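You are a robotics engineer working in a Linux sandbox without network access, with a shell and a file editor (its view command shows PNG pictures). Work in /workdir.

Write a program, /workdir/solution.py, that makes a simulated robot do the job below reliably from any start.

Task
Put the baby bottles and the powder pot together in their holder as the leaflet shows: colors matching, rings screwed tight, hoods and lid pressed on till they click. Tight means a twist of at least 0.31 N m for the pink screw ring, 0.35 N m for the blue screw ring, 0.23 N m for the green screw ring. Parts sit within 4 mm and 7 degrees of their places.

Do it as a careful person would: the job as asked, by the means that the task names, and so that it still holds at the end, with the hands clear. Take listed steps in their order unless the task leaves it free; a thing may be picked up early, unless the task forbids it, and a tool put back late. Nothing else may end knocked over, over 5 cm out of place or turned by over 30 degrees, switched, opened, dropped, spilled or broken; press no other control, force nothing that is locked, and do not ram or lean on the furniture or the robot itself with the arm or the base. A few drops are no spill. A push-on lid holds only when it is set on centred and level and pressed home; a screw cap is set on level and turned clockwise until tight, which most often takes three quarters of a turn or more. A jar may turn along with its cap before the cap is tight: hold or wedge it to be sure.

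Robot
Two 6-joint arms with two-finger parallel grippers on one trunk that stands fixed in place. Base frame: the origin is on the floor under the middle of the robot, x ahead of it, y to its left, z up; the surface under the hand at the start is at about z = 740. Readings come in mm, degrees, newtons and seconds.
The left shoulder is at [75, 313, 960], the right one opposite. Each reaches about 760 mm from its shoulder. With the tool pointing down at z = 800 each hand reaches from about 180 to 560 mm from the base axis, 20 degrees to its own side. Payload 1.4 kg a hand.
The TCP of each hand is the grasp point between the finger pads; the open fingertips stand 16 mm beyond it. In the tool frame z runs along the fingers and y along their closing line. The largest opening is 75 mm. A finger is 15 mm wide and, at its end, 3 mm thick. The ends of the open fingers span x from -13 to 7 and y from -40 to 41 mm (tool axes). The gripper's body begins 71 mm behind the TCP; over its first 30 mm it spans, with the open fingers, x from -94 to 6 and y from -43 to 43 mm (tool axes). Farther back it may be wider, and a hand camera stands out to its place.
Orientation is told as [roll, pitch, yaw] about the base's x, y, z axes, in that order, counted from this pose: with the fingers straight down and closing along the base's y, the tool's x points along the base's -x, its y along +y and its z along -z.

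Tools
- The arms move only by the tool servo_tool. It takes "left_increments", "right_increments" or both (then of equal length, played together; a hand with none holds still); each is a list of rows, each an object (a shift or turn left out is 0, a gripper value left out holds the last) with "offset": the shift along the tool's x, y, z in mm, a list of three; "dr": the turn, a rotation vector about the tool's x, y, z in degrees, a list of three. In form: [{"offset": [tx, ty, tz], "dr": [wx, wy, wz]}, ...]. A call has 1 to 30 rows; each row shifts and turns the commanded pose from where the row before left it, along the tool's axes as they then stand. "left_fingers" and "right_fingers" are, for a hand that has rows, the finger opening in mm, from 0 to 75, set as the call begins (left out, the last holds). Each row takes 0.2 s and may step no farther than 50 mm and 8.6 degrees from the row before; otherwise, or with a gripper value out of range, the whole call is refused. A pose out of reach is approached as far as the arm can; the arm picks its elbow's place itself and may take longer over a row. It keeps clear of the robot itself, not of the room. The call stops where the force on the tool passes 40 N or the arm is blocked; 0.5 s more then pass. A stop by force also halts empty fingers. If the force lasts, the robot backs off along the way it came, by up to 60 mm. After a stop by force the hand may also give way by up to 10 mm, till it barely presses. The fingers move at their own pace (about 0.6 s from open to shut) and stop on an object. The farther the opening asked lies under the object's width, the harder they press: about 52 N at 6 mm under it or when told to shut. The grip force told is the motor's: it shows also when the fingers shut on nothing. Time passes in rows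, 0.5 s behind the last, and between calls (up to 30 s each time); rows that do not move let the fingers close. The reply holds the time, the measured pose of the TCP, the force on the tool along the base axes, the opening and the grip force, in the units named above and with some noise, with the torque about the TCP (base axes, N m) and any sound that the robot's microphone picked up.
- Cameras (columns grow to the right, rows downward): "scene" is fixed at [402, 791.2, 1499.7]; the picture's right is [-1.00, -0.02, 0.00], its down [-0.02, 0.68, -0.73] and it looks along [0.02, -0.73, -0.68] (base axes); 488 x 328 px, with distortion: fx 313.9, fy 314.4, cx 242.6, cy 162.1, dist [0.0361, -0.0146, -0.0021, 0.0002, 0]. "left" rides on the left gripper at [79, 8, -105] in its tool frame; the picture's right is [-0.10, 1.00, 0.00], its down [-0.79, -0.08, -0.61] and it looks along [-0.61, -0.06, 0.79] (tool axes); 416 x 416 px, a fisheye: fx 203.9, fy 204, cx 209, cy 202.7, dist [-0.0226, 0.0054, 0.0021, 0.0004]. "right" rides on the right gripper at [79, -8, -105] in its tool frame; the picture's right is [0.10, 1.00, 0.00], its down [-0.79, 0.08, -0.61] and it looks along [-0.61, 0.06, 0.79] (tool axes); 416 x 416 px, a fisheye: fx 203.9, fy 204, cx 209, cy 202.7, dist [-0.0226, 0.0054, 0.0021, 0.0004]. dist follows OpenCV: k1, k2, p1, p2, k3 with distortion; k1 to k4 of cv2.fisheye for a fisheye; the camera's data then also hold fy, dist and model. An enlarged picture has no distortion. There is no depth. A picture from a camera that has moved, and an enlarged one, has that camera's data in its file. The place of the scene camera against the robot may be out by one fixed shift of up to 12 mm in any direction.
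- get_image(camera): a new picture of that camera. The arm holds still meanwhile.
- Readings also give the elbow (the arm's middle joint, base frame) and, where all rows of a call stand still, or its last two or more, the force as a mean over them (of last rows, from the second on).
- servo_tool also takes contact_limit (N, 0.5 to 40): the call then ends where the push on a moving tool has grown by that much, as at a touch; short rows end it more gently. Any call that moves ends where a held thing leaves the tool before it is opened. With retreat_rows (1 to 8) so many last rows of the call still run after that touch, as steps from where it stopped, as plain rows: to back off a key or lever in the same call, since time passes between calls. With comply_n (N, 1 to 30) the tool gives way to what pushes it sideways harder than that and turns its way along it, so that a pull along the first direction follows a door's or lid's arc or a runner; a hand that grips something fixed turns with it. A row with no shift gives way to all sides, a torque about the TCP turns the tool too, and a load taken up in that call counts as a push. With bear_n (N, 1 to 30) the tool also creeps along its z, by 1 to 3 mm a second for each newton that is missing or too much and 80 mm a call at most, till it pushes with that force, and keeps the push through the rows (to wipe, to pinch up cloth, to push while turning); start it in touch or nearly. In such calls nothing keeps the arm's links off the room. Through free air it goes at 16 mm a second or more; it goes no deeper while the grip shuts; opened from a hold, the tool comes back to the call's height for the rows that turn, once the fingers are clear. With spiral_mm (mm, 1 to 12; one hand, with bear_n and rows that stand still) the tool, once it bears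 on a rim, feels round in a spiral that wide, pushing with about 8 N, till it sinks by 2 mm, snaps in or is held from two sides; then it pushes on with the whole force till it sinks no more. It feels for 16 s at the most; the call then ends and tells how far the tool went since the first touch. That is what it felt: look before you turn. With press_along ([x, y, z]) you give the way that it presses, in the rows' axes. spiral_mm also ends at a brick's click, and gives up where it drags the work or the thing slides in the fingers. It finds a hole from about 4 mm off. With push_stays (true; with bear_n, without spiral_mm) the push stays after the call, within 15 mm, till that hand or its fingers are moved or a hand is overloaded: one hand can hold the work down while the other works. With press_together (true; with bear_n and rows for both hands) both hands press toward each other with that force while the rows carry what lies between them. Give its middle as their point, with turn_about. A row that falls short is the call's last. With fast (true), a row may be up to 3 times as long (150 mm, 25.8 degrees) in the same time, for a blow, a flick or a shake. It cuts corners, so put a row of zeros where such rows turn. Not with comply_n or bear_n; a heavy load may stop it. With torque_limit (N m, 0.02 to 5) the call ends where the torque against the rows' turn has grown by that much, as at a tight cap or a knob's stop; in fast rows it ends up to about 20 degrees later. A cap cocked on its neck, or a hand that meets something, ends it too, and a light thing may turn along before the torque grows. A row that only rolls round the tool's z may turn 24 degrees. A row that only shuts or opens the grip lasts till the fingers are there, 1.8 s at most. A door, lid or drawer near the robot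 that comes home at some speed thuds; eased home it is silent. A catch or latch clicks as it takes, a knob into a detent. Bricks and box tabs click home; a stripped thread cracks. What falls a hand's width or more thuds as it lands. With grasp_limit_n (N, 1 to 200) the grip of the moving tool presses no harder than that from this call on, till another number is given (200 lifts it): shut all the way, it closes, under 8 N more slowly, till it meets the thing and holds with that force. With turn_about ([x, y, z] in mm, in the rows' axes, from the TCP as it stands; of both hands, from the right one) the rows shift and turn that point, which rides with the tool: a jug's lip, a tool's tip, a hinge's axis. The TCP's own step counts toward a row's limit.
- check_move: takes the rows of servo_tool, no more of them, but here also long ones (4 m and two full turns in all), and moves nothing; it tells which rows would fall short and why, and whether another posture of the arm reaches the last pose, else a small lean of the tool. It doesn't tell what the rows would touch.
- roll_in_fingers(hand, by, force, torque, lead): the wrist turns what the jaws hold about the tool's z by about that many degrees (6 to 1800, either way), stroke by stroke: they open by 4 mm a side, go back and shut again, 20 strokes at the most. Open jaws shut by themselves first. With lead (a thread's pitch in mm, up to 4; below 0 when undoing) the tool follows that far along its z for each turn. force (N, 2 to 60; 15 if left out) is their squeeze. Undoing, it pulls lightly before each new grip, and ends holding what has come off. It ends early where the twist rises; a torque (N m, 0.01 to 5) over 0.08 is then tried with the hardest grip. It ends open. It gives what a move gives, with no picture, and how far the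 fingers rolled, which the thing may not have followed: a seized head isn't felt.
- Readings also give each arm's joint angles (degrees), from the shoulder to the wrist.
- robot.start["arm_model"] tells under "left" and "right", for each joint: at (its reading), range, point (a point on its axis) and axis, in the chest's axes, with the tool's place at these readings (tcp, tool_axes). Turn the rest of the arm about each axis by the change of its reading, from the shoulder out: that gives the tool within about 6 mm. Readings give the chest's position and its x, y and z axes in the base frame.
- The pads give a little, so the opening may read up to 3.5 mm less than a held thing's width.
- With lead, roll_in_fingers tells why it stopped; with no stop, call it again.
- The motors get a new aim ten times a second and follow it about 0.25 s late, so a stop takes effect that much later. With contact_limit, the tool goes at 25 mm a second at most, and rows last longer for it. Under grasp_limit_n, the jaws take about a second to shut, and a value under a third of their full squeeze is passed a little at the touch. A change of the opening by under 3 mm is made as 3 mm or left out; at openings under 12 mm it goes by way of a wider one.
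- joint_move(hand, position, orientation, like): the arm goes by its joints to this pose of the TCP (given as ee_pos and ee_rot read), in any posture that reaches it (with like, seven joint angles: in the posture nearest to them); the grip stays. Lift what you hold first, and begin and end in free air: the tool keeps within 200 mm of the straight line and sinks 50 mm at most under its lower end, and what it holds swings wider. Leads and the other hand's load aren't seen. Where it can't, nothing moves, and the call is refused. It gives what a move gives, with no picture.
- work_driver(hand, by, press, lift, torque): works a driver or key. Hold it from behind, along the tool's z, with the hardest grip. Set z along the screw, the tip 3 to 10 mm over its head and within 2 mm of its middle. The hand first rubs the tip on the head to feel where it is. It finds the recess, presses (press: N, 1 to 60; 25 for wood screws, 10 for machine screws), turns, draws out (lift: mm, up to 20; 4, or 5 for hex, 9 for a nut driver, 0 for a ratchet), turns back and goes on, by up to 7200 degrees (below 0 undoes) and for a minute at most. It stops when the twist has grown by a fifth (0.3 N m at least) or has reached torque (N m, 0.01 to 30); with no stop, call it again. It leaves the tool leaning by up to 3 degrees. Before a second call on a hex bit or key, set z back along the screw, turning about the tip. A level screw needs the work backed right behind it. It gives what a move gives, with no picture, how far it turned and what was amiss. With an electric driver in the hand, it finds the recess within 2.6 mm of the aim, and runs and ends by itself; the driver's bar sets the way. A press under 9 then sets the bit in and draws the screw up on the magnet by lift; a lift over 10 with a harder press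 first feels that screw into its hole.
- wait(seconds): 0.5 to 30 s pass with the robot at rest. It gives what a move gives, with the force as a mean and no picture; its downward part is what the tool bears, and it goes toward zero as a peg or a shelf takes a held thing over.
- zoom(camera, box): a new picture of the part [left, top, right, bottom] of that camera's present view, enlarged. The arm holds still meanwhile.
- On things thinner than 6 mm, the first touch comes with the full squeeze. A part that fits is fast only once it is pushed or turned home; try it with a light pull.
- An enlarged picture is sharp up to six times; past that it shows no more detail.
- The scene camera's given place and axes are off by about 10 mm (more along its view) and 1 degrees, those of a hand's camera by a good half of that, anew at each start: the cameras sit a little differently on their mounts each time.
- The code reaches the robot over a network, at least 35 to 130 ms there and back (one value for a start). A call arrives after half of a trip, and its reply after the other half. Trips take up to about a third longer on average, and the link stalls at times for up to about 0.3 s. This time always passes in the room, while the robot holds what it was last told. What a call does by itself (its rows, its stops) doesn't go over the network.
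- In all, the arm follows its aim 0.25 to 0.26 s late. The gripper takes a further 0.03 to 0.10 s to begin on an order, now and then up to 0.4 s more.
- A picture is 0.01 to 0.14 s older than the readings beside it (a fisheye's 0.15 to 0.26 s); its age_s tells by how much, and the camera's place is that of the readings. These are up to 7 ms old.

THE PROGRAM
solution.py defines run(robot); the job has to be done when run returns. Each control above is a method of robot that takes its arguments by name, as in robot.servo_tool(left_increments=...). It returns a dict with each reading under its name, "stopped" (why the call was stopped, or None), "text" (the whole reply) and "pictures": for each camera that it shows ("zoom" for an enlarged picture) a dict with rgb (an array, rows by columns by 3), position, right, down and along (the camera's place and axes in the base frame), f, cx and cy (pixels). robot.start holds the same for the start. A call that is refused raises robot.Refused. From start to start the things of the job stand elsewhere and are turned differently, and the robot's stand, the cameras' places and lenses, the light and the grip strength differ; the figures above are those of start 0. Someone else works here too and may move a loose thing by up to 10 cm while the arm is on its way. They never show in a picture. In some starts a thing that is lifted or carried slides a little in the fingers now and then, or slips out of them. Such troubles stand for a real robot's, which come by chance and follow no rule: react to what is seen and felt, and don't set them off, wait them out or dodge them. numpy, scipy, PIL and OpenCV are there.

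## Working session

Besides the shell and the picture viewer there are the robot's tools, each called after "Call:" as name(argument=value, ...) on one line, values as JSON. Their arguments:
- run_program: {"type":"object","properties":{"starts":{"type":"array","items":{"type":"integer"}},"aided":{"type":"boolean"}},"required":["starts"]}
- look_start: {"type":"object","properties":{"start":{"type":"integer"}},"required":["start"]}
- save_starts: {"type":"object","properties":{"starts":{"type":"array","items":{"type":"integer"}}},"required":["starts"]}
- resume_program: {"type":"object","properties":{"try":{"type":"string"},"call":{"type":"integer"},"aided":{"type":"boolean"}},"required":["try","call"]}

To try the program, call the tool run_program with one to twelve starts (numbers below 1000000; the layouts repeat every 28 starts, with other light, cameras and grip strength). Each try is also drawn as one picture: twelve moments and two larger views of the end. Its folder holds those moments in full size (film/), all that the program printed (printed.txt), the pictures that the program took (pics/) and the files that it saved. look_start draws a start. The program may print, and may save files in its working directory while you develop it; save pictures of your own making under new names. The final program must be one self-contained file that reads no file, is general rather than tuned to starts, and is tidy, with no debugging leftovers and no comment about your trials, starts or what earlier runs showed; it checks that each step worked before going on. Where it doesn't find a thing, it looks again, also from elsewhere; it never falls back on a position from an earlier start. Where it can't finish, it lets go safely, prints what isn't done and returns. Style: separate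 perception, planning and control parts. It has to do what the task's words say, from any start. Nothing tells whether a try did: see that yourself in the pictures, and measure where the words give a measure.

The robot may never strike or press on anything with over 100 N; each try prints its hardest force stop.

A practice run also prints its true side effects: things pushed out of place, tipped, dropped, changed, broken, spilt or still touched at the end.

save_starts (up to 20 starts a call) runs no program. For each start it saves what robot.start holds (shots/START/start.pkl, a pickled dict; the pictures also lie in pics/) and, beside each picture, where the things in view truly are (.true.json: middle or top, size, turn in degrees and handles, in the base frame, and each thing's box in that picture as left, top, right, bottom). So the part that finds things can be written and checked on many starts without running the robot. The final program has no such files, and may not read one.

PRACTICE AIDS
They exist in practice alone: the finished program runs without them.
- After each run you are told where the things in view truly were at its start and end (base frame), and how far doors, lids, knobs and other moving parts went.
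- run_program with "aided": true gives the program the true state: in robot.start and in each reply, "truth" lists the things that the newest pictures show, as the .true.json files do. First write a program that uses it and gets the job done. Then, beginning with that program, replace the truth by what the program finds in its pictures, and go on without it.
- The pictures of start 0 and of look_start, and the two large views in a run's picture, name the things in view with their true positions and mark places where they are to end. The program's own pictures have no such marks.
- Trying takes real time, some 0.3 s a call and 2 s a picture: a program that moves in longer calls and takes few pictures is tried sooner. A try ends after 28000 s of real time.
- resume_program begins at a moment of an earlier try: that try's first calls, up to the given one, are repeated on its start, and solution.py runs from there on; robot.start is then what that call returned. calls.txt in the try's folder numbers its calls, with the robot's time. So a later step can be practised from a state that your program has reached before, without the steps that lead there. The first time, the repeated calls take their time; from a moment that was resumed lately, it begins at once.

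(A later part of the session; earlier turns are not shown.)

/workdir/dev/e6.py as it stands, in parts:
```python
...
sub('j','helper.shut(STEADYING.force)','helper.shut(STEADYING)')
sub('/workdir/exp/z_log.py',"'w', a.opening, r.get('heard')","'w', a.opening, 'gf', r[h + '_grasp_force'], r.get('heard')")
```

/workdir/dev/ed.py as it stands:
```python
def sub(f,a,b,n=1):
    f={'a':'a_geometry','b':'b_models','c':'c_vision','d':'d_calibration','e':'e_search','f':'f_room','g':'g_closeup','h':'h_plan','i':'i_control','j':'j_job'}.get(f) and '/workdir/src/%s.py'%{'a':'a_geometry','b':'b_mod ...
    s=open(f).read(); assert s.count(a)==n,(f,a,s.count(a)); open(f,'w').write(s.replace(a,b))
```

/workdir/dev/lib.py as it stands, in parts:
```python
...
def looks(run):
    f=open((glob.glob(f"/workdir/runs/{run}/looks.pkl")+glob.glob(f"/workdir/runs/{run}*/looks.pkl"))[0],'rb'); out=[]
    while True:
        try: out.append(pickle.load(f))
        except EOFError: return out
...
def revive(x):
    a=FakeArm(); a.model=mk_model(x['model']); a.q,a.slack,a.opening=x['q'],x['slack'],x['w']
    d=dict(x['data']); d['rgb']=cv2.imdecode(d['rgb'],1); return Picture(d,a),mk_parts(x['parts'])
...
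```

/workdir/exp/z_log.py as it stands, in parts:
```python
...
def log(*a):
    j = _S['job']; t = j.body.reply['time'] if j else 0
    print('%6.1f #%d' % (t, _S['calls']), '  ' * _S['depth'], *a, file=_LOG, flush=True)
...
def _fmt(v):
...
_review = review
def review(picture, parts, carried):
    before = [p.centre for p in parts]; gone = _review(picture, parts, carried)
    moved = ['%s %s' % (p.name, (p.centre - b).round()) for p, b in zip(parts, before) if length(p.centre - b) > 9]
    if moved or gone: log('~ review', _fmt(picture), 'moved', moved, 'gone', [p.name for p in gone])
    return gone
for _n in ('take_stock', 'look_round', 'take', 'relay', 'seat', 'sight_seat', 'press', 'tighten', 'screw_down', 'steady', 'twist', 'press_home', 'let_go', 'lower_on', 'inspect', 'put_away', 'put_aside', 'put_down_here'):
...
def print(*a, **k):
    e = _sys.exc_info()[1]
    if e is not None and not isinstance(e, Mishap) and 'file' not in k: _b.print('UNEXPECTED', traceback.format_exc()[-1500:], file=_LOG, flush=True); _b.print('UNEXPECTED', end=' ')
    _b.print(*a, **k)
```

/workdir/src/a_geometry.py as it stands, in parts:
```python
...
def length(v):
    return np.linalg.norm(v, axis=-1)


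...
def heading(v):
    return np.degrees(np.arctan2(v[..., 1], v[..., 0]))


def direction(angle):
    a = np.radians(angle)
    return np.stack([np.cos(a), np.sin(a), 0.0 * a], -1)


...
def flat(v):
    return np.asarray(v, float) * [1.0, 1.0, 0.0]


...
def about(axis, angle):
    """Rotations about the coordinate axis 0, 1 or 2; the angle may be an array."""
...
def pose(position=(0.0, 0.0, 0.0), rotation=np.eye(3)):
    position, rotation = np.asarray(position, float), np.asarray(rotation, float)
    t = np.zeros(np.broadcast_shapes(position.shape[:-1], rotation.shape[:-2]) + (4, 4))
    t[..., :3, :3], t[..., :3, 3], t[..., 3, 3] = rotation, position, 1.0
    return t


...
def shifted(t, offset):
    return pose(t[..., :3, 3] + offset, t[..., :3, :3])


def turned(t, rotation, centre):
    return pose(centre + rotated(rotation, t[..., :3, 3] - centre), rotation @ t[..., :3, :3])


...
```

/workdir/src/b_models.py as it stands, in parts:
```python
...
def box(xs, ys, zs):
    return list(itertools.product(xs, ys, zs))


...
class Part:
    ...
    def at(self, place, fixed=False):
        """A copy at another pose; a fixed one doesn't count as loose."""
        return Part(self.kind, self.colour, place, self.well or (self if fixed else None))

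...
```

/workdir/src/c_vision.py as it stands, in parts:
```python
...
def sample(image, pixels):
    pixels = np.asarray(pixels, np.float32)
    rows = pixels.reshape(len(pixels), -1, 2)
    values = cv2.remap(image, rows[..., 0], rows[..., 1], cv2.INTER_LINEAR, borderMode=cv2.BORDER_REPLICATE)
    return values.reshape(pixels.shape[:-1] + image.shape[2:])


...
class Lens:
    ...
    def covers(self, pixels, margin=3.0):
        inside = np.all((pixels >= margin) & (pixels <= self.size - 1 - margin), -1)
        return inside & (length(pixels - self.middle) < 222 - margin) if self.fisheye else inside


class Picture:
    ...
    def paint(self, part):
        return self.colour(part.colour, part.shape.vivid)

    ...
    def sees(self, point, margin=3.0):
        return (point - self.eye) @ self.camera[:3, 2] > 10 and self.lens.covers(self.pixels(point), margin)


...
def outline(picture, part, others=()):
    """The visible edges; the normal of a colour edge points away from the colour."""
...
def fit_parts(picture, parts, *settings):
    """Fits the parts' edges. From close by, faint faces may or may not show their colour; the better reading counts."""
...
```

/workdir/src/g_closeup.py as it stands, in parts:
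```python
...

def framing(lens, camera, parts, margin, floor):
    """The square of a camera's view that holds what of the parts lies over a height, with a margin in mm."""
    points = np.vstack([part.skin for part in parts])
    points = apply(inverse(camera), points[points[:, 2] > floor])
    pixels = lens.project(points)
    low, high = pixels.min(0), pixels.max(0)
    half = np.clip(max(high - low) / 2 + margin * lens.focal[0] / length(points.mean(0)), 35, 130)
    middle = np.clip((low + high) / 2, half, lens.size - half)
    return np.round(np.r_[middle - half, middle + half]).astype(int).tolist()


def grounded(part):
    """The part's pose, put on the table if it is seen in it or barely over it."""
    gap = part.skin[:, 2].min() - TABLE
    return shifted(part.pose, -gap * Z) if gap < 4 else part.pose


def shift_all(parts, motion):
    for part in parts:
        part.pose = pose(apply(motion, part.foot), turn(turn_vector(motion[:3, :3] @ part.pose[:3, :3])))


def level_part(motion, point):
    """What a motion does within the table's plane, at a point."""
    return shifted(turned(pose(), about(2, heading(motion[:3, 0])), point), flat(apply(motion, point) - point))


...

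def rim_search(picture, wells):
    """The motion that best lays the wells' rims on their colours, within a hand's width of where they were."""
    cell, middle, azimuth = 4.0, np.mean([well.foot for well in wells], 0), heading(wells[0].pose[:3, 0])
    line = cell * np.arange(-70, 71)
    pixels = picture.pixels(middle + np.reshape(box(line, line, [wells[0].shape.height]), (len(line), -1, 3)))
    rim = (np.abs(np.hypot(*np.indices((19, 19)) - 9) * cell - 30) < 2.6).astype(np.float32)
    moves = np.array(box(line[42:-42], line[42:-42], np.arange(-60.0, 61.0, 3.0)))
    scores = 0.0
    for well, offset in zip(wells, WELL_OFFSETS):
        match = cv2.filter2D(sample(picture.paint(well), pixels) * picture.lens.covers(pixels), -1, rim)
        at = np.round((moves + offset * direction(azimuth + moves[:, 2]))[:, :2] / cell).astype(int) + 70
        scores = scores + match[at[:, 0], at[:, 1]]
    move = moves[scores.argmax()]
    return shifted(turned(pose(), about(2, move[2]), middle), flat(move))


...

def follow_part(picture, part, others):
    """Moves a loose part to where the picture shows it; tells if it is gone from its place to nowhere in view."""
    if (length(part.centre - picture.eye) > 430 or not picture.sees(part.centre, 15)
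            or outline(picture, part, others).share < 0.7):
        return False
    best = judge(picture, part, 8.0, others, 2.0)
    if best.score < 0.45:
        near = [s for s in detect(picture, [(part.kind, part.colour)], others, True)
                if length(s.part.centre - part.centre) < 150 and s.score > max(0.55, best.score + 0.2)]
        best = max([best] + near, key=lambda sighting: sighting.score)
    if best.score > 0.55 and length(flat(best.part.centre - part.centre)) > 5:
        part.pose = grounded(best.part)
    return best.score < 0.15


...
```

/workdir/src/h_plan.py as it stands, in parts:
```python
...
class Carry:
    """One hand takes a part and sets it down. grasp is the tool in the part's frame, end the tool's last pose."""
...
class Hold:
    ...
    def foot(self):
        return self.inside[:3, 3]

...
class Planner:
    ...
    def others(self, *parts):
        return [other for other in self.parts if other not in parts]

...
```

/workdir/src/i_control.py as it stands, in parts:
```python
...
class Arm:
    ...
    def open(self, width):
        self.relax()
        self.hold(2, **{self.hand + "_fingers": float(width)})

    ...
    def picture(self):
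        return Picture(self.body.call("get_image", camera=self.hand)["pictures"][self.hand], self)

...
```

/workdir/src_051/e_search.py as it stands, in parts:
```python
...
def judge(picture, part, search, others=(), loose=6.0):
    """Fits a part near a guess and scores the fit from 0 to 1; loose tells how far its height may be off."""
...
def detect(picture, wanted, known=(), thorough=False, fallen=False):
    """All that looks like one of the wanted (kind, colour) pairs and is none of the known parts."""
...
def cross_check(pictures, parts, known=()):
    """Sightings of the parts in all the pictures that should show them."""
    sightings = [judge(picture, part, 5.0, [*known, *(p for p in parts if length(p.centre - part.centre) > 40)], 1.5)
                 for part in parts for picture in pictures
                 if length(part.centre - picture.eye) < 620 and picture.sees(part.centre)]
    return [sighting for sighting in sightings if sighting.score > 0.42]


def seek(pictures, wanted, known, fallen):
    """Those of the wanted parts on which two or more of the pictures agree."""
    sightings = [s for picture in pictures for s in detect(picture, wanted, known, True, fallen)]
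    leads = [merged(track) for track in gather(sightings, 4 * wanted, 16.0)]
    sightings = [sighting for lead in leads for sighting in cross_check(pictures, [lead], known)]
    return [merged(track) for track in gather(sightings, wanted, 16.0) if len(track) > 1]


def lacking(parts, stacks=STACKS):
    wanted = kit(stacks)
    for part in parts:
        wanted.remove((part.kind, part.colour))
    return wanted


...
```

```bash
cd /workdir/dev; cat > /tmp/e.py <<'EOF'
from ed import sub
import re
f='/workdir/src/g_closeup.py'; s=open(f).read()
a=s.index('def rim_search'); b=s.index('def follow_part')
s=s[:a]+'''def rim_search(picture, parts, middle):
    """The motion that best lays the parts' rims on their colours, within a hand's width of where they were."""
    cell = 4.0
    line, radii = cell * np.arange(-70, 71), cell * np.hypot(*np.indices((21, 21)) - 10)
    moves = np.array(box(line[42:-42], line[42:-42], np.arange(-60.0, 61.0, 3.0)))
    scores = 0.0
    for part in parts:
        (radius, height), offset = RIMS[part.kind], part.foot - middle
        pixels = picture.pixels(middle + np.reshape(box(line, line, [offset[2] + height]), (len(line), -1, 3)))
        rim = (np.abs(radii - radius) < 2.6).astype(np.float32)
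        match = cv2.filter2D(sample(picture.paint(part), pixels) * picture.lens.covers(pixels), -1, rim / rim.sum())
        places = moves + length(flat(offset)) * direction(heading(offset) + moves[:, 2])
        cells = np.round(places[:, :2] / cell).astype(int) + 70
        scores = scores + match[cells[:, 0], cells[:, 1]]
    move = moves[scores.argmax()]
    return shifted(turned(pose(), about(2, move[2]), middle), flat(move))


def follow_holder(picture, fixed, others):
    """Moves the wells and what is in them to where the picture shows them."""
    middle = np.mean([part.foot for part in fixed if part.kind == "well"], 0)

    def fitted(motion):
        fit = fit_parts(picture, [part.at(motion @ part.pose) for part in fixed], 9.0, (15, 15, 2), (0, 0, 4), others)
        return fit.quality, level_part(fit.motion @ motion, middle)

    shown = sum(outline(picture, part, others + [p for p in fixed if p is not part]).share
                for part in fixed if length(part.foot - picture.eye) < 430 and picture.sees(part.centre, -20))
    if shown > 1.5:
        best = fitted(pose())
        if best[0] < 0.45:
            quality, motion = fitted(rim_search(picture, fixed, middle))
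            best = (quality, motion) if quality > best[0] + 0.08 else best
        if best[0] > 0.3:
            shift_all(fixed, best[1])


'''+s[b:]
s=s.replace('''def framing(''','''# The radius and the height of a ring on each kind of part that shows its colour from above.
RIMS = {"well": (30, 26), "bottle": (26, 80), "pot": (22, 55), "vent": (13, 90), "teat": (9, 16), "ring": (21, 19),
        "feeder": (21, 120), "hood": (22, 40), "lid": (22, 12)}


def framing(''',1)
open(f,'w').write(s)
EOF
PYTHONPATH=. python3 /tmp/e.py; grep -n "review(\|follow_part\|follow_holder" ../src/*.py; cat ../src/e_search.py
```

```text
../src/g_closeup.py:102:def follow_holder(picture, fixed, others):
../src/g_closeup.py:121:def follow_part(picture, part, others):
../src/g_closeup.py:136:def review(picture, parts, carried):
../src/g_closeup.py:139:    gone = fixed if fixed and follow_holder(picture, fixed, [p for p in parts if p not in fixed]) else []
../src/g_closeup.py:141:                   and follow_part(picture, part, [p for p in parts if p is not part])]
../src/j_job.py:104:            review(picture, self.parts, [])
../src/j_job.py:121:        review(arm.picture(), self.parts, carried)


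# =============================================================================
# Perception: finding the parts
# =============================================================================

# The ways in which a part rests: the tilt of its axis and the height of its origin over the table.
USUAL_RESTS = {"well": [(0, PLATE)], "vent": [(81, 3.3), (0, 10)]}
FALLEN_RESTS = {"bottle": [(90, 25.8)], "pot": [(90, 26)], "hood": [(90, 26), (180, 45)], "teat": [(110, 16.4)],
                "ring": [(90, 26), (180, 21.5)], "lid": [(180, 12)], "feeder": [(90, 26)]}


@dataclass
class Sighting:
    """A part as one picture shows it, in the camera's frame."""
    picture: Picture
    kind: str
    colour: str
    seen: np.ndarray
    score: float

    @property
    def part(self):
        return Part(self.kind, self.colour, self.picture.camera @ self.seen)


def resting_pose(spot, azimuth, tilt, height):
    return pose(flat(spot) + (TABLE + height) * Z, about(2, azimuth) @ about(1, tilt))


def patches(picture, part, view, thorough):
    """For each patch of the part's colour: its middle, or pixels all over it where it is larger than the part."""
    mask = ((picture.paint(part) > 0.5) & view).astype(np.uint8)
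    _, labels, stats, middles = cv2.connectedComponentsWithStats(mask)
    for label in np.flatnonzero(stats[1:, cv2.CC_STAT_AREA] >= 12) + 1:
        pixel = picture.pixel_size(picture.on_level(middles[label], TABLE + 30))
        size = stats[label, cv2.CC_STAT_AREA] * pixel ** 2 / part.shape.patch
        seeds = middles[label][None][:int(0.2 < size < 2.6)]
        if size > 1.5 and thorough:
            step = int(12 / pixel) + 1
            seeds = np.vstack([seeds, step * np.argwhere(labels[::step, ::step] == label)[:, ::-1]])
        spots = picture.on_level(seeds, TABLE + 30)
        yield seeds[(spots[:, 0] > 100) & (spots[:, 0] < 900) & (np.abs(spots[:, 1]) < 950)]


def guesses(picture, part, pixel, tilt, height):
    """The ways in which the part may rest at a tilt so that its colour shows at the pixel."""
    lying = 0 < tilt < 180
    for azimuth in range(0, 360, 15) if lying else [0]:
        rest = resting_pose(np.zeros(3), azimuth, tilt, height)
        mark = apply(rest, part.shape.mark)
        spot = picture.on_level(pixel, mark[2])
        bulge = 0.75 * part.shape.radius * (part.kind == "bottle" and not lying)
        yield part.at(shifted(rest, spot - mark + bulge * unit(flat(spot - picture.eye))))


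def judge(picture, part, search, others=(), loose=6.0):
    """Fits a part near a guess and scores the fit from 0 to 1; loose tells how far its height may be off."""
    tilt = (3, 3, 10) if abs(part.axis[2]) < 0.9 else 0
    fit = fit_parts(picture, [part], search, (30, 30, loose), tilt, others)
    found = part.at(fit.motion @ part.pose)
    score = np.sqrt(fit.quality * overlap(picture, found, others)) * ramp(fit.share, 0.3, 0.7)
    return Sighting(picture, part.kind, part.colour, inverse(picture.camera) @ found.pose, float(score))


def detect(picture, wanted, known=(), thorough=False, fallen=False):
    """All that looks like one of the wanted (kind, colour) pairs and is none of the known parts."""
    found, view = [], picture.open_view(known)
    for kind, colour in sorted(set(wanted)):
        part = Part(kind, colour, pose())
        rests = USUAL_RESTS.get(kind, [(0, 0)]) + fallen * FALLEN_RESTS.get(kind, [])
        for seeds, rest in itertools.product(patches(picture, part, view, thorough), rests):
            if 0 < rest[0] < 180 and len(seeds) > 8:
                seeds = seeds[::len(seeds) // 8]
            rough = [(overlap(picture, guess), guess) for seed in seeds for guess in guesses(picture, part, seed, *rest)]
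            rough.sort(key=lambda item: -item[0])
            found += [judge(picture, guess, 14.0, known) for score, guess in rough[:1 + 3 * thorough] if score > 0.12]
    return [sighting for sighting in found if sighting.score > 0.3]


def calibrate(pictures, tracks):
    """Adjusts the arm models so that all sightings of each part agree, and tells where the parts' centres lie."""
    models = list(dict.fromkeys(picture.model for picture in pictures))
    sightings = [sighting for track in tracks for sighting in track]
    owner = np.repeat(np.arange(len(tracks)), [len(track) for track in tracks])
    hands = np.array([s.picture.model.hand for s in sightings])
    q, slack = (np.array([getattr(s.picture, key) for s in sightings]) for key in ("q", "slack"))
    seen = np.array([apply(s.seen, SHAPES[s.kind].centre) for s in sightings])
    distance = length(seen)[:, None]
    doubt = np.array([[2.0 if s.kind in ("teat", "vent", "well") else 1.0] for s in sightings])
    spots = np.array([np.median([s.part.centre for s in track], 0) for track in tracks])
    kinds = [track[0].kind for track in tracks]
    levels = np.array([TABLE + SHAPES[kind].centre[2] + PLATE * (kind == "well") for kind in kinds])
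    loose = np.array([100.0 if kind == "vent" else 0.5 for kind in kinds])
    size = len(ArmModel.USUAL)
    known = {}

    def cameras(model, terms):
        if (model.hand, terms.tobytes()) not in known:
            model.errors = model.USUAL + model.SPREAD * terms
            known[model.hand, terms.tobytes()] = model.tool(q, slack) @ model.mount * (hands == model.hand)[:, None, None]
        return known[model.hand, terms.tobytes()]

    def misfit(x):
        terms, centres = x[:len(models) * size], spots + x[len(models) * size:].reshape(-1, 3)
        camera = sum(cameras(model, own) for model, own in zip(models, terms.reshape(-1, size)))
        expected = apply(inverse(camera), centres[owner][:, None])[:, 0]
        across = (unit(expected) - unit(seen)) * distance / (0.5 + 0.0015 * distance) / np.sqrt(doubt)
        deep = (length(expected)[:, None] / distance - 1) / (0.025 * doubt ** 2)
        return np.concatenate([across.ravel(), deep.ravel(), (centres[:, 2] - levels) / loose, terms])

    x = np.concatenate([(m.errors - m.USUAL) / m.SPREAD for m in models] + [np.zeros(spots.size)])
    for loss, scale in (("soft_l1", 3.0), ("cauchy", 2.5)):
        x = least_squares(misfit, x, loss=loss, f_scale=scale, max_nfev=25, ftol=1e-4).x
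        known.clear()
    for model, terms in zip(models, x[:len(models) * size].reshape(-1, size)):
        model.errors = model.USUAL + model.SPREAD * terms
    for picture in pictures:
        picture.locate()
    return spots + x[len(models) * size:].reshape(-1, 3)


def gather(sightings, wanted, radius):
    """The best supported place for each wanted part, as lists of sightings; no two share a place."""
    centres = np.array([s.part.centre for s in sightings]).reshape(-1, 3)
    groups = []
    for seed, centre in zip(sightings, centres):
        near = [s for s, gap in zip(sightings, length(flat(centres - centre)))
                if gap < radius and (s.kind, s.colour) == (seed.kind, seed.colour)]
        groups.append(list({id(s.picture): s for s in sorted(near, key=lambda s: s.score)}.values()))
    groups.sort(key=lambda group: -sum(s.score ** 4 for s in group))
    tracks, missing, taken = [], list(wanted), []
    for group in groups:
        centre = np.median([s.part.centre for s in group], 0)
        if (group[0].kind, group[0].colour) in missing and all(length(flat(centre - t)) > 28 for t in taken):
            missing.remove((group[0].kind, group[0].colour))
            tracks.append(group)
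            taken.append(centre)
    return tracks


def merged(track, centre=None):
    """One part out of its sightings."""
    parts = [sighting.part for sighting in track]
    weights = np.array([s.score ** 4 / length(s.seen[:3, 3]) ** 2 for s in track])
    axes = np.array([part.axis for part in parts])
    leader = max(axes, key=lambda axis: weights[angle_between(axes, axis) < 20].sum())
    weights = weights * (angle_between(axes, leader) < 20)
    axis = unit(weights @ axes) if leader[2] < 0.9 else Z
    centre = weights @ np.array([part.centre for part in parts]) / weights.sum() if centre is None else centre
    return parts[0].at(pose(centre - parts[0].shape.centre[2] * axis, align(Z, axis)))


def holder_wells(middle, azimuth):
    return [Part("well", colour, resting_pose(middle + offset * direction(azimuth), azimuth, 0, PLATE))
            for colour, offset in zip(WELL_ORDER, WELL_OFFSETS)]


def holder_through(wells):
    """All wells of the holder, from two or more of them that agree; none if there are no such."""
    for count in (4, 3, 2):
        for some in itertools.combinations(wells, count):
            offsets = np.array([WELL_OFFSETS[WELL_ORDER.index(well.colour)] for well in some])
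            feet = np.array([flat(well.foot) for well in some])
            azimuth = heading((offsets - offsets.mean()) @ feet)
            middles = feet - np.outer(offsets, direction(azimuth))
            if np.ptp(offsets) > 0 and length(middles - middles.mean(0)).max() < 7:
                return holder_wells(middles.mean(0), azimuth)
    return []


def cross_check(pictures, parts, known=()):
    """Sightings of the parts in all the pictures that should show them."""
    sightings = [judge(picture, part, 5.0, [*known, *(p for p in parts if length(p.centre - part.centre) > 40)], 1.5)
                 for part in parts for picture in pictures
                 if length(part.centre - picture.eye) < 620 and picture.sees(part.centre)]
    return [sighting for sighting in sightings if sighting.score > 0.42]


def seek(pictures, wanted, known, fallen):
    """Those of the wanted parts on which two or more of the pictures agree."""
    sightings = [s for picture in pictures for s in detect(picture, wanted, known, True, fallen)]
    leads = [merged(track) for track in gather(sightings, 4 * wanted, 16.0)]
    sightings = [sighting for lead in leads for sighting in cross_check(pictures, [lead], known)]
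    return [merged(track) for track in gather(sightings, wanted, 16.0) if len(track) > 1]


def lacking(parts, stacks=STACKS):
    wanted = kit(stacks)
    for part in parts:
        wanted.remove((part.kind, part.colour))
    return wanted


def take_stock(pictures):
    """Calibrates the arms on the survey's pictures and tells where the parts are."""
    for model in {picture.model for picture in pictures}:
        model.tint = wood_tint([picture for picture in pictures if picture.model is model])
    sightings = [sighting for picture in pictures for sighting in detect(picture, KIT)]
    single = [item for item in KIT if KIT.count(item) == 1]
    for wanted, radius, least in ((single, 60.0, 0.55), (KIT, 20.0, 0.5)):
        tracks = gather([s for s in sightings if s.score > least], wanted, radius)
        calibrate(pictures, [track for track in tracks if len(track) > 1])
    leads = [merged(track) for track in gather(sightings, KIT + 2 * [("teat", "amber")], 16.0)]
    tracks = [track for track in gather(cross_check(pictures, leads), KIT, 16.0) if len(track) > 1]
    parts = [merged(track, centre) for track, centre in zip(tracks, calibrate(pictures, tracks))]
    parts = holder_through([p for p in parts if p.kind == "well"]) + [p for p in parts if p.kind != "well"]
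    return parts + seek(pictures, lacking(parts), parts, False)
```

```bash
cd /workdir/dev; cat > /tmp/e.py <<'EOF'
from ed import sub
f='/workdir/src/g_closeup.py'; s=open(f).read()
a=s.index('def follow_part')
s=s[:a]+'''def follow_part(picture, part, others):
    """Moves a loose part to where the picture shows it."""
    if (length(part.centre - picture.eye) > 430 or not picture.sees(part.centre, 15)
            or outline(picture, part, others).share < 0.7):
        return
    best = judge(picture, part, 8.0, others, 2.0)
    if best.score < 0.45:
        near = [s for s in detect(picture, [(part.kind, part.colour)], others, True)
                if length(s.part.centre - part.centre) < 150 and s.score > max(0.55, best.score + 0.2)]
        best = max([best] + near, key=lambda sighting: sighting.score)
    if best.score > 0.55 and length(flat(best.part.centre - part.centre)) > 5:
        part.pose = grounded(best.part)


def review(picture, parts, carried):
    """Brings the places of the parts that are not carried up to date with a wide picture."""
    fixed = [part for part in parts if not part.loose and part not in carried]
    if fixed:
        follow_holder(picture, fixed, [p for p in parts if p not in fixed])
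    for part in parts:
        if part.loose and part not in carried:
            follow_part(picture, part, [p for p in parts if p is not part])
'''
open(f,'w').write(s)
f='/workdir/exp/z_log.py'; s=open(f).read()
s=s.replace("before = [p.centre for p in parts]; gone = _review(picture, parts, carried)","before = [p.centre for p in parts]; _review(picture, parts, carried)")
s=s.replace("""    if moved or gone: log('~ review', _fmt(picture), 'moved', moved, 'gone', [p.name for p in gone])
    return gone""","""    if moved: log('~ review', _fmt(picture), 'moved', moved)""")
open(f,'w').write(s)
EOF
PYTHONPATH=. python3 /tmp/e.py
cat > cc.py <<'EOF'
from lib import *
run,lo,hi=sys.argv[1],int(sys.argv[2]),int(sys.argv[3])
L=[x for x in looks(run) if lo<=x['n']<=hi]; pics=[revive(x)[0] for x in L]; P=revive(L[0])[1]
t=time.process_time()
for pic in pics: review(pic,P,[])
print('cpu',time.process_time()-t)
for p in P:
    if not p.loose: print(p.name,p.foot.round(),[round(s.score,2) for s in cross_check(pics,[p],[o for o in P if o is not p])])
EOF
OMP_NUM_THREADS=1 python3 cc.py 056_start44 257 276; grep -n -A1 "look_round" ../runs/05[246]_*/log.txt | cut -c1-150 | grep -v "^--" | head -60
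```

```text
cpu 5.325657089
pink well [331. 142. 748.] [0.57, 0.81, 0.68, 0.47, 0.53, 0.64]
blue well [330.  62. 748.] []
green well [330. -18. 748.] [0.44, 0.44, 0.66, 0.7]
yellow well [330. -98. 748.] [0.55, 0.5, 0.51, 0.66]
cream pot [330. -98. 748.] [0.54, 0.54, 0.5, 0.51, 0.52, 0.47]
pink feeder [331. 142. 748.] [0.77, 0.75, 0.84, 0.7, 0.57, 0.67, 0.43]
green feeder [330. -18. 748.] [0.55, 0.86, 0.67, 0.73, 0.79, 0.83, 0.76]
blue feeder [330.  62. 748.] [0.79, 0.53, 0.86, 0.76, 0.72, 0.73]
../runs/052_start3/log.txt:56: 234.5 #124  look_round
../runs/052_start3/log.txt-57- 287.7 #166    ~ review pic39 moved ['pink hood [-9. -1.  0.]', 'pink bottle [-12.  -1.  -0.]'] gone []
../runs/052_start4/log.txt:86: 198.0 #119  look_round
../runs/052_start4/log.txt-87- 246.4 #152    ~ review pic46 moved ['teal vent [-13.   3.   0.]', 'amber teat [-13.  -1.  -0.]'] gone []
../runs/052_start4/log.txt:147: 373.3 #205  look_round
../runs/052_start4/log.txt-148- 419.6 #238    ~ review pic93 moved ['pink ring [-21.  14. -11.]'] gone []
../runs/054_start33/log.txt:27: 130.5 #72  look_round
../runs/054_start33/log.txt-28- 174.2 #105    ~ review pic33 moved [] gone ['green bottle']
../runs/054_start33/log.txt:286: 705.1 #355  look_round
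../runs/054_start33/log.txt-287- 745.0 #388  take R Carry(right amber teat@[ 386.5 -322.   748. ]/0 lean -7 -> seat [363.  59. 873.] lean -7 cost 1.6)
../runs/054_start35/log.txt:8:  82.4 #46  look_round
../runs/054_start35/log.txt-9- 126.6 #79    ~ review pic31 moved ['pink ring [ 72. -12.   0.]'] gone []
../runs/054_start39/log.txt:59: 192.7 #112  look_round
../runs/054_start39/log.txt-60- 237.5 #145    ~ review pic47 moved [] gone ['blue bottle']
../runs/054_start39/log.txt:503: 902.7 #531  look_round
../runs/054_start39/log.txt-504- 945.9 #564    ~ review pic170 moved ['green hood [ 9.  2. -0.]', 'pink hood [10.  5.  0.]'] gone ['amber teat']
../runs/054_start39/log.txt:849:1584.2 #896  look_round
../runs/054_start39/log.txt-850-1628.3 #929  === step, cpu 305
../runs/054_start39/log.txt:851:1628.3 #929  look_round
../runs/054_start39/log.txt-852-1683.0 #963  === step, cpu 313
../runs/054_start39/log.txt:853:1683.0 #963  look_round
../runs/054_start40/log.txt:117: 271.2 #154  look_round
../runs/054_start40/log.txt-118- 313.9 #187    ~ review pic52 moved [] gone ['blue bottle']
../runs/054_start40/log.txt:447: 758.0 #438  look_round
../runs/054_start40/log.txt-448- 801.2 #471    ~ review pic143 moved [] gone ['amber teat']
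../runs/054_start40/log.txt:810:1410.0 #808  look_round
../runs/054_start40/log.txt-811-1454.9 #841  === step, cpu 222
../runs/054_start40/log.txt:812:1454.9 #841  look_round
../runs/054_start40/log.txt-813-1506.0 #875  === step, cpu 228
../runs/054_start40/log.txt:814:1506.0 #875  look_round
../runs/056_start43/log.txt:142: 322.1 #193  look_round
../runs/056_start43/log.txt-143- 367.8 #226    ~ review pic66 moved [] gone ['blue bottle']
../runs/056_start43/log.txt:537: 840.7 #486  look_round
../runs/056_start43/log.txt-538- 883.5 #519    ~ review pic173 moved [] gone ['amber teat']
../runs/056_start44/log.txt:951:1551.0 #918  look_round
../runs/056_start44/log.txt-952-1597.6 #951    ~ review pic262 moved ['pink well [-19.  -6.   0.]', 'blue well [-19.  -6.   0.]', 'green well [-19.  -
../runs/056_start44/log.txt:960:1649.5 #956  look_round
../runs/056_start44/log.txt-961-1693.5 #989    ~ review pic290 moved ['cream pot [-6. -7. -2.]'] gone []
../runs/056_start44/log.txt:967:1714.8 #994  look_round
../runs/056_start44/log.txt-968-1761.2 #1027  take R Carry(right cream pot@[ 581.1 -338.1  766.6]/89 lean -23 -> rest [ 480. -368.  790.] lean 65 cost
../runs/056_start67/log.txt:67: 220.2 #124  look_round
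../runs/056_start67/log.txt-68- 266.7 #157    ~ review pic49 moved [] gone ['blue bottle']
../runs/056_start67/log.txt:177: 371.2 #216  look_round
../runs/056_start67/log.txt-178- 413.6 #249  take L Carry(left green bottle@[668.6 246.2 820. ]/0 lean 38 -> seat [383. -21. 828.] lean 38 cost 4.1)
../runs/056_start67/log.txt:435: 865.6 #463  look_round
../runs/056_start67/log.txt-436- 868.2 #465    . r 11 right_fingers=24.1 T[ 350.3 -406.6  950.4] yaw -9 lean -1 F [2.8, -0.5, 0.1] M [0.01, -0.01, -0.
../runs/056_start67/log.txt:804:1500.4 #815  look_round
../runs/056_start67/log.txt-805-1542.6 #848  === step, cpu 324
../runs/056_start67/log.txt:806:1542.6 #848  look_round
../runs/056_start68/log.txt:256: 510.4 #283  look_round
../runs/056_start68/log.txt-257- 557.4 #316    ~ review pic94 moved ['pink hood [11.  7. -0.]'] gone []
```

```bash
cd /workdir/dev; cat > /tmp/e.py <<'EOF'
from ed import sub
sub('j','''        for part in [p for p in self.parts if p.loose]:
            if len(cross_check(pictures, [part], self.planner.others(part))) < 2:
                self.parts.remove(part)
        known = [part for part in self.parts if part not in self.doubted]
        for part in seek(pictures, lacking(known, self.planner.stacks), known, True):
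            if any(length(flat(p.centre - part.centre)) < 20 for p in self.doubted):
                continue
            if (part.kind, part.colour) not in self.missing:
                self.parts.remove([p for p in self.doubted if p.name == part.name and p in self.parts][0])
''','''        unseen = [part for part in self.parts if (part.loose or part in self.doubted)
                  and len(cross_check(pictures, [part], self.planner.others(part))) < 2]
        self.parts[:] = [part for part in self.parts if not (part.loose and part in unseen)]
        known = [part for part in self.parts if part not in unseen]
        for part in seek(pictures, lacking(known, self.planner.stacks), known, True):
            if any(length(flat(p.centre - part.centre)) < 20 for p in unseen if not p.loose):
                continue
            if (part.kind, part.colour) not in self.missing:
                self.parts.remove([p for p in unseen if p.name == part.name and p in self.parts][0])
''')
EOF
PYTHONPATH=. python3 /tmp/e.py; sed -n 415,445p ../runs/056_start67/log.txt | cut -c1-260; grep -n -i "blue ring" ../runs/056_start67/log.txt | cut -c1-220 | head; cat ../runs/056_start67/printed.txt; grep -n -E "^ *(45[5-9]|46[0-5])\b" ../runs/056_start67/calls.txt | cut -c1-400
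```

```text
 840.9 #448      GATE pic158 teat prior [382.92, 139.28, 868.92] d [-1.2  0.1 -0.6]
 842.8 #449      centre [  1.4  -2.  -16.1] -> [  0.3   0.2 -15.5] 1
 844.6 #450      look_at_held R
 844.6 #451        ~ fit_tilted pic159 amber teat@[382.1 139.8 879.5]/3 d[-0.2 -0.  -0.2] score 0.89 [rubber teat [386.0, 140.0, 886.0] yaw -34.0 tilt 4 z[866.0, 905.0]]
 844.6 #451        look_at_held -> None inside [-2.6  0.2 18.9] axis [ 13.  -0. -99.]
 844.6 #451      lower_on -> [381.8 139.4 868.3] 
 844.6 #451      is_down True
 844.6 #451      lowered [1.  0.4 3.6]
 847.6 #453    inspect R amber teat@[380.1 138.6 873. ]/0 [381.8 139.4 868.3]
 847.6 #454      ~ fit_tilted pic160 amber teat@[381.4 140.8 879.9]/0 d[-0.4  1.4  3.6] score 0.85 [rubber teat [386.0, 140.0, 883.0] yaw -34.0 tilt 0 z[865.0, 901.0]]
 847.6 #454  === step, cpu 266
 847.6 #454  take R Carry(right amber teat@[ 421.6 -229.9  748. ]/0 lean -2 -> seat [380.  59. 873.] lean -2 cost 1.3)
 855.1 #457    ~ review pic161 moved ['amber teat [-1. 14.  0.]'] gone []
 855.1 #458    ~ judge pic162 Sight 0.89 amber teat@[ 424.2 -232.4  750.8]/0 d[ 2.5 -2.4  2.8] [rubber teat [424.0, -233.0, 758.0] yaw -31.0 tilt 0 z[740.0, 776.0]]
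 859.2 #460    centre [ 0.3 -0.9  0.4] -> [ 0.3 -0.9  0.4] 0
 859.2 #460    DESC [-0.3  0.9 -0.4] q3 94 droop [-0.1  0.1 -0.  -0.2  0.1  0. ] calls 2 grace 0.0
 862.4 #461    . r 6 grasp_limit_n=8 right_fingers=24.0 T[ 424.1 -232.8  761.1] yaw 19 lean -3 F [0.36, 0.31, 1.04] M [0.0, 0.02, -0.01] w 24.1 gf 2.9   
 864.0 #462    MISHAP it slipped out of the fingers
 864.0 #462  let_go
 865.6 #463  === step, cpu 267
 865.6 #463  look_round
 868.2 #465    . r 11 right_fingers=24.1 T[ 350.3 -406.6  950.4] yaw -9 lean -1 F [2.8, -0.5, 0.1] M [0.01, -0.01, -0.02] w 24.1 gf 2.7  stopped in row 7 (right hand): the held thing left the tool; the comma 
 911.6 #498    ~ review pic164 moved [] gone ['amber teat']
 911.6 #498    ~ review pic166 moved [] gone ['amber teat']
 911.6 #498    ~ review pic168 moved [] gone ['amber teat']
 911.6 #498    ~ review pic170 moved [] gone ['amber teat']
 911.6 #498    ~ review pic172 moved [] gone ['amber teat']
 911.6 #498    ~ review pic174 moved [] gone ['amber teat']
 911.6 #498    ~ review pic182 moved [] gone ['amber teat']
 911.6 #498  take R Carry(right amber teat@[ 494.1 -406.   748. ]/0 lean 2 -> seat [383. -21. 873.] lean 2 cost 0.9)
 945.9 #500    . r 13 right_fingers=44.0 T[ 492.3 -406.   811.1] yaw -10 lean 3 F [-3.8, 1.0, 0.6] M [0.04, 0.05, -0.04] w 44.4 gf 0.1 thud, thud  
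337: 705.2 #381    ~ review pic137 moved ['blue ring [6. 9. 0.]', 'teal vent [70. 55. -6.]'] gone []
341: 727.6 #384    ~ review pic138 moved ['blue ring [  2. -13.   0.]', 'teal vent [ 4. -8.  4.]'] gone []
cream pot: it slipped out of the fingers
green bottle: it slipped out of the fingers
teal vent: the fingers did not get hold of it
amber teat: it slipped out of the fingers
Not done: amber teat (not found), blue hood, blue ring
time 1614 calls 884 cpu 334
455:455 849.3 s joint_move
456:456 855.1 s servo_tool
457:457 855.2 s get_image
458:458 855.5 s zoom
459:459 857.6 s servo_tool
460:460 859.2 s servo_tool
461:461 862.4 s servo_tool
462:462 864.0 s servo_tool
463:463 865.6 s servo_tool
464:464 866.4 s joint_move
465:465 868.2 s servo_tool
```

```bash
cd /workdir/dev; cat tw.py tl.py; python3 - <<'EOF'
import glob,re
for f in sorted(glob.glob('/workdir/runs/05[1-6]_*/log.txt')):
    L=open(f).read().split('\n'); cur=None
    for i,l in enumerate(L):
        if 'take ' in l and 'Carry(' in l:
            cur = 'amber teat@' in l.split('->')[0] and 'seat [' in l
            if cur: print('\n'+f.split('/')[3][:3],f.split('/')[3][9:],'L%d'%i,'lean',re.findall(r'lean (-?\d+) cost',l)[0],end=': ')
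        if not cur: continue
        m=re.search(r'grasp_limit_n.* w ([\d.]+) gf ([\d.-]+)',l)
        if m: print('w%s gf%s'%m.groups(),end=' ')
        if 'is_down' in l:
            t=re.search(r'tilt (\d+) z\[([\d.]+)',L[i-3]); print('| low',t.groups() if t else '?',l.split()[-1][0],end=' ')
        if re.search(r' inspect [LR]',l):
            t=re.search(r'tilt (\d+) z\[([\d.]+)',L[i+1]); print('=> end',t.groups() if t else '?',end=' ')
        if 'MISHAP' in l: print('X',l.split('MISHAP')[1][:22],end='')
EOF
```

```text
import sys,re,glob
for pat in sys.argv[1:]:
  for run in sorted(glob.glob(f'/workdir/runs/{pat}')):
    try: L=open(run+'/log.txt').read().split('\n')
    except Exception: continue
    out=[]; kind=None
    for i,l in enumerate(L):
        m=re.search(r'take [LR] Carry\((\w+) \w+ (\w+)@',l)
        if m: kind=m[2]; hand=m[1][0]
        m=re.search(r'grasp_limit_n=(\d+).* lean (-?\d+) .* w (\S+)',l)
        if m and kind=='teat': out.append(f'| {hand} g{m[1]} l{m[2]} w{m[3]}')
        m=re.search(r'lowered \[(.*)\]',l)
        if m and kind=='teat': out.append('%.0f%s'%(float(m[1].split()[2]),'' if 'True' in L[i-1] else '!'))
        if kind=='teat' and 'MISHAP' in l and out and out[-1]!='X': out.append('X')
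    if out: print(run[14:],' '.join(out))
from lib import *
import re
for pat in sys.argv[1:]:
  for run in sorted(glob.glob('/workdir/runs/'+pat)):
    name=run.split('/')[-1]; log=open(run+'/log.txt').read().split('\n'); L={x['n']:x for x in looks(name)}
    gate=None
    for i,l in enumerate(log):
        m=re.search(r'GATE pic(\d+) teat',l)
        if m: gate=int(m[1])
        if 'is_down' in l and gate:
            s=''
            for n in (gate,gate+1):
                x=L[n]; pic,P=revive(x); h=P[x['held']]
                near=lambda k:min([t for t in x['truth'] if k in t['name']],key=lambda t:length(flat(np.array(t['centre'])-h.centre)),default=None)
                t,v,b=near('teat'),near('vent'),near('baby')
                if t is None or v is None: s+=' ?'; continue
                ax=unit(flat(pic.tool[:3,0])); R=np.array([ax,np.cross(Z,ax)])
                s+=' | d%s vb%s tilt %d/%d z%d'%((R@(np.array(t['centre'])-v['centre'])).round().astype(int),(R@(np.array(v['centre'])-b['centre'])).round().astype(int),t['tilt'],v['tilt'],t['foot_top_z'][0])
            print(name[4:],gate,'w%.1f l%d q3 %d'%(x['w'],np.degrees(np.arcsin(-pic.tool[2,0])),x['q'][2]),s,l.split()[-1][0],log[i+1].split('lowered')[1]); gate=None

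052 20 L209 lean 5: | low ('4', '865.0') T => end ('0', '865.0') 
052 20 L236 lean 5: | low ('1', '865.0') T => end ('0', '865.0') 
052 20 L263 lean 5: | low ('7', '870.0') F | low ('6', '870.0') T => end ('22', '863.0') X  it does not sit rightX  it does not sit right
052 20 L316 lean -7: | low ('0', '865.0') T => end ('0', '865.0') 
052 3 L291 lean 0: | low ('1', '869.0') T => end ('0', '865.0') 
052 3 L333 lean 5: | low ('0', '865.0') T => end ('0', '865.0') 
052 3 L360 lean 28: X  the fingers did not g
052 3 L383 lean 5: | low ('1', '865.0') F | low ('0', '865.0') F | low ('0', '865.0') F | low ('0', '865.0') T => end ('0', '865.0') 
052 4 L240 lean 12: | low ('3', '865.0') T => end ('0', '865.0') 
052 4 L267 lean 7: | low ('1', '865.0') T => end ('0', '865.0') 
052 4 L294 lean 5: | low ('1', '866.0') T => end ('0', '865.0') 
054 33 L276 lean 12: X  it slipped out of the
054 33 L286 lean -7: | low ('2', '874.0') F | low ('1', '865.0') T => end ('0', '865.0') 
054 33 L332 lean 5: | low ('1', '865.0') T => end ('0', '865.0') 
054 33 L360 lean 5: | low ('1', '865.0') T => end ('0', '865.0') 
054 35 L331 lean 5: | low ('1', '865.0') T => end ('0', '865.0') 
054 35 L359 lean 18: | low ('1', '866.0') T => end ('0', '865.0') 
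054 35 L387 lean 25: | low ('2', '865.0') T => end ('0', '865.0') 
054 39 L352 lean -15: | low ('1', '870.0') F | low ('0', '865.0') T => end ('0', '865.0') 
054 39 L400 lean 28: | low ('0', '865.0') T => end ('0', '865.0') 
054 39 L428 lean 7: | low ('1', '874.0') F | low ('1', '873.0') F | low ('9', '870.0') T => end ('0', '775.0') X  it does not sit rightX  it does not sit right
054 40 L350 lean 15: | low ('11', '871.0') F | low ('4', '873.0') F | low ('18', '868.0') T => end ('0', '775.0') X  it does not sit rightX  it does not sit right
054 40 L451 lean 5: | low ('1', '865.0') T => end ('0', '865.0') 
054 40 L479 lean 7: | low ('1', '874.0') T => end ('0', '865.0') 
056 43 L365 lean 7: 
056 43 L369 lean -2: w26.9 gf8.4 | low ('1', '873.0') T => end ('0', '865.0') 
056 43 L401 lean 2: w23.8 gf3.3 | low ('2', '865.0') F | low ('13', '873.0') F | low ('17', '867.0') T => end ('0', '865.0') 
056 43 L490 lean 2: w26.6 gf8.6 | low ('11', '870.0') T => end ('0', '775.0') X  it does not sit rightX  it does not sit right
056 44 L284 lean -18: w31.0 gf0.0 X  the fingers did not g
056 44 L294 lean 20: w23.8 gf2.3 | low ('0', '872.0') F | low ('2', '871.0') F | low ('15', '865.0') F | low ('11', '873.0') F X  it does not go into i
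056 44 L395 lean 22: 
056 44 L400 lean -12: w24.1 gf2.5 | low ('1', '865.0') T => end ('0', '865.0') 
056 44 L438 lean 10: w23.6 gf2.7 | low ('5', '870.0') F | low ('8', '864.0') T => end ('0', '865.0') 
056 44 L490 lean 2: w24.1 gf3.5 | low ('2', '865.0') T => end ('0', '865.0') 
056 67 L391 lean -10: w24.4 gf3.1 | low ('4', '866.0') T => end ('0', '865.0') 
056 67 L425 lean -2: w24.1 gf2.9 X  it slipped out of the
056 67 L443 lean 2: w24.4 gf2.6 | low ('1', '865.0') T => end ('0', '865.0') 
056 68 L347 lean 12: w24.1 gf2.3 | low ('6', '866.0') T => end ('0', '865.0') 
056 68 L383 lean 5: w24.3 gf2.7 | low ('8', '868.0') F | low ('5', '864.0') T => end ('0', '865.0') 
056 68 L435 lean 7: w22.0 gf5.3 | low ('6', '872.0') F | low ('3', '864.0') T => end ('0', '865.0') 
```

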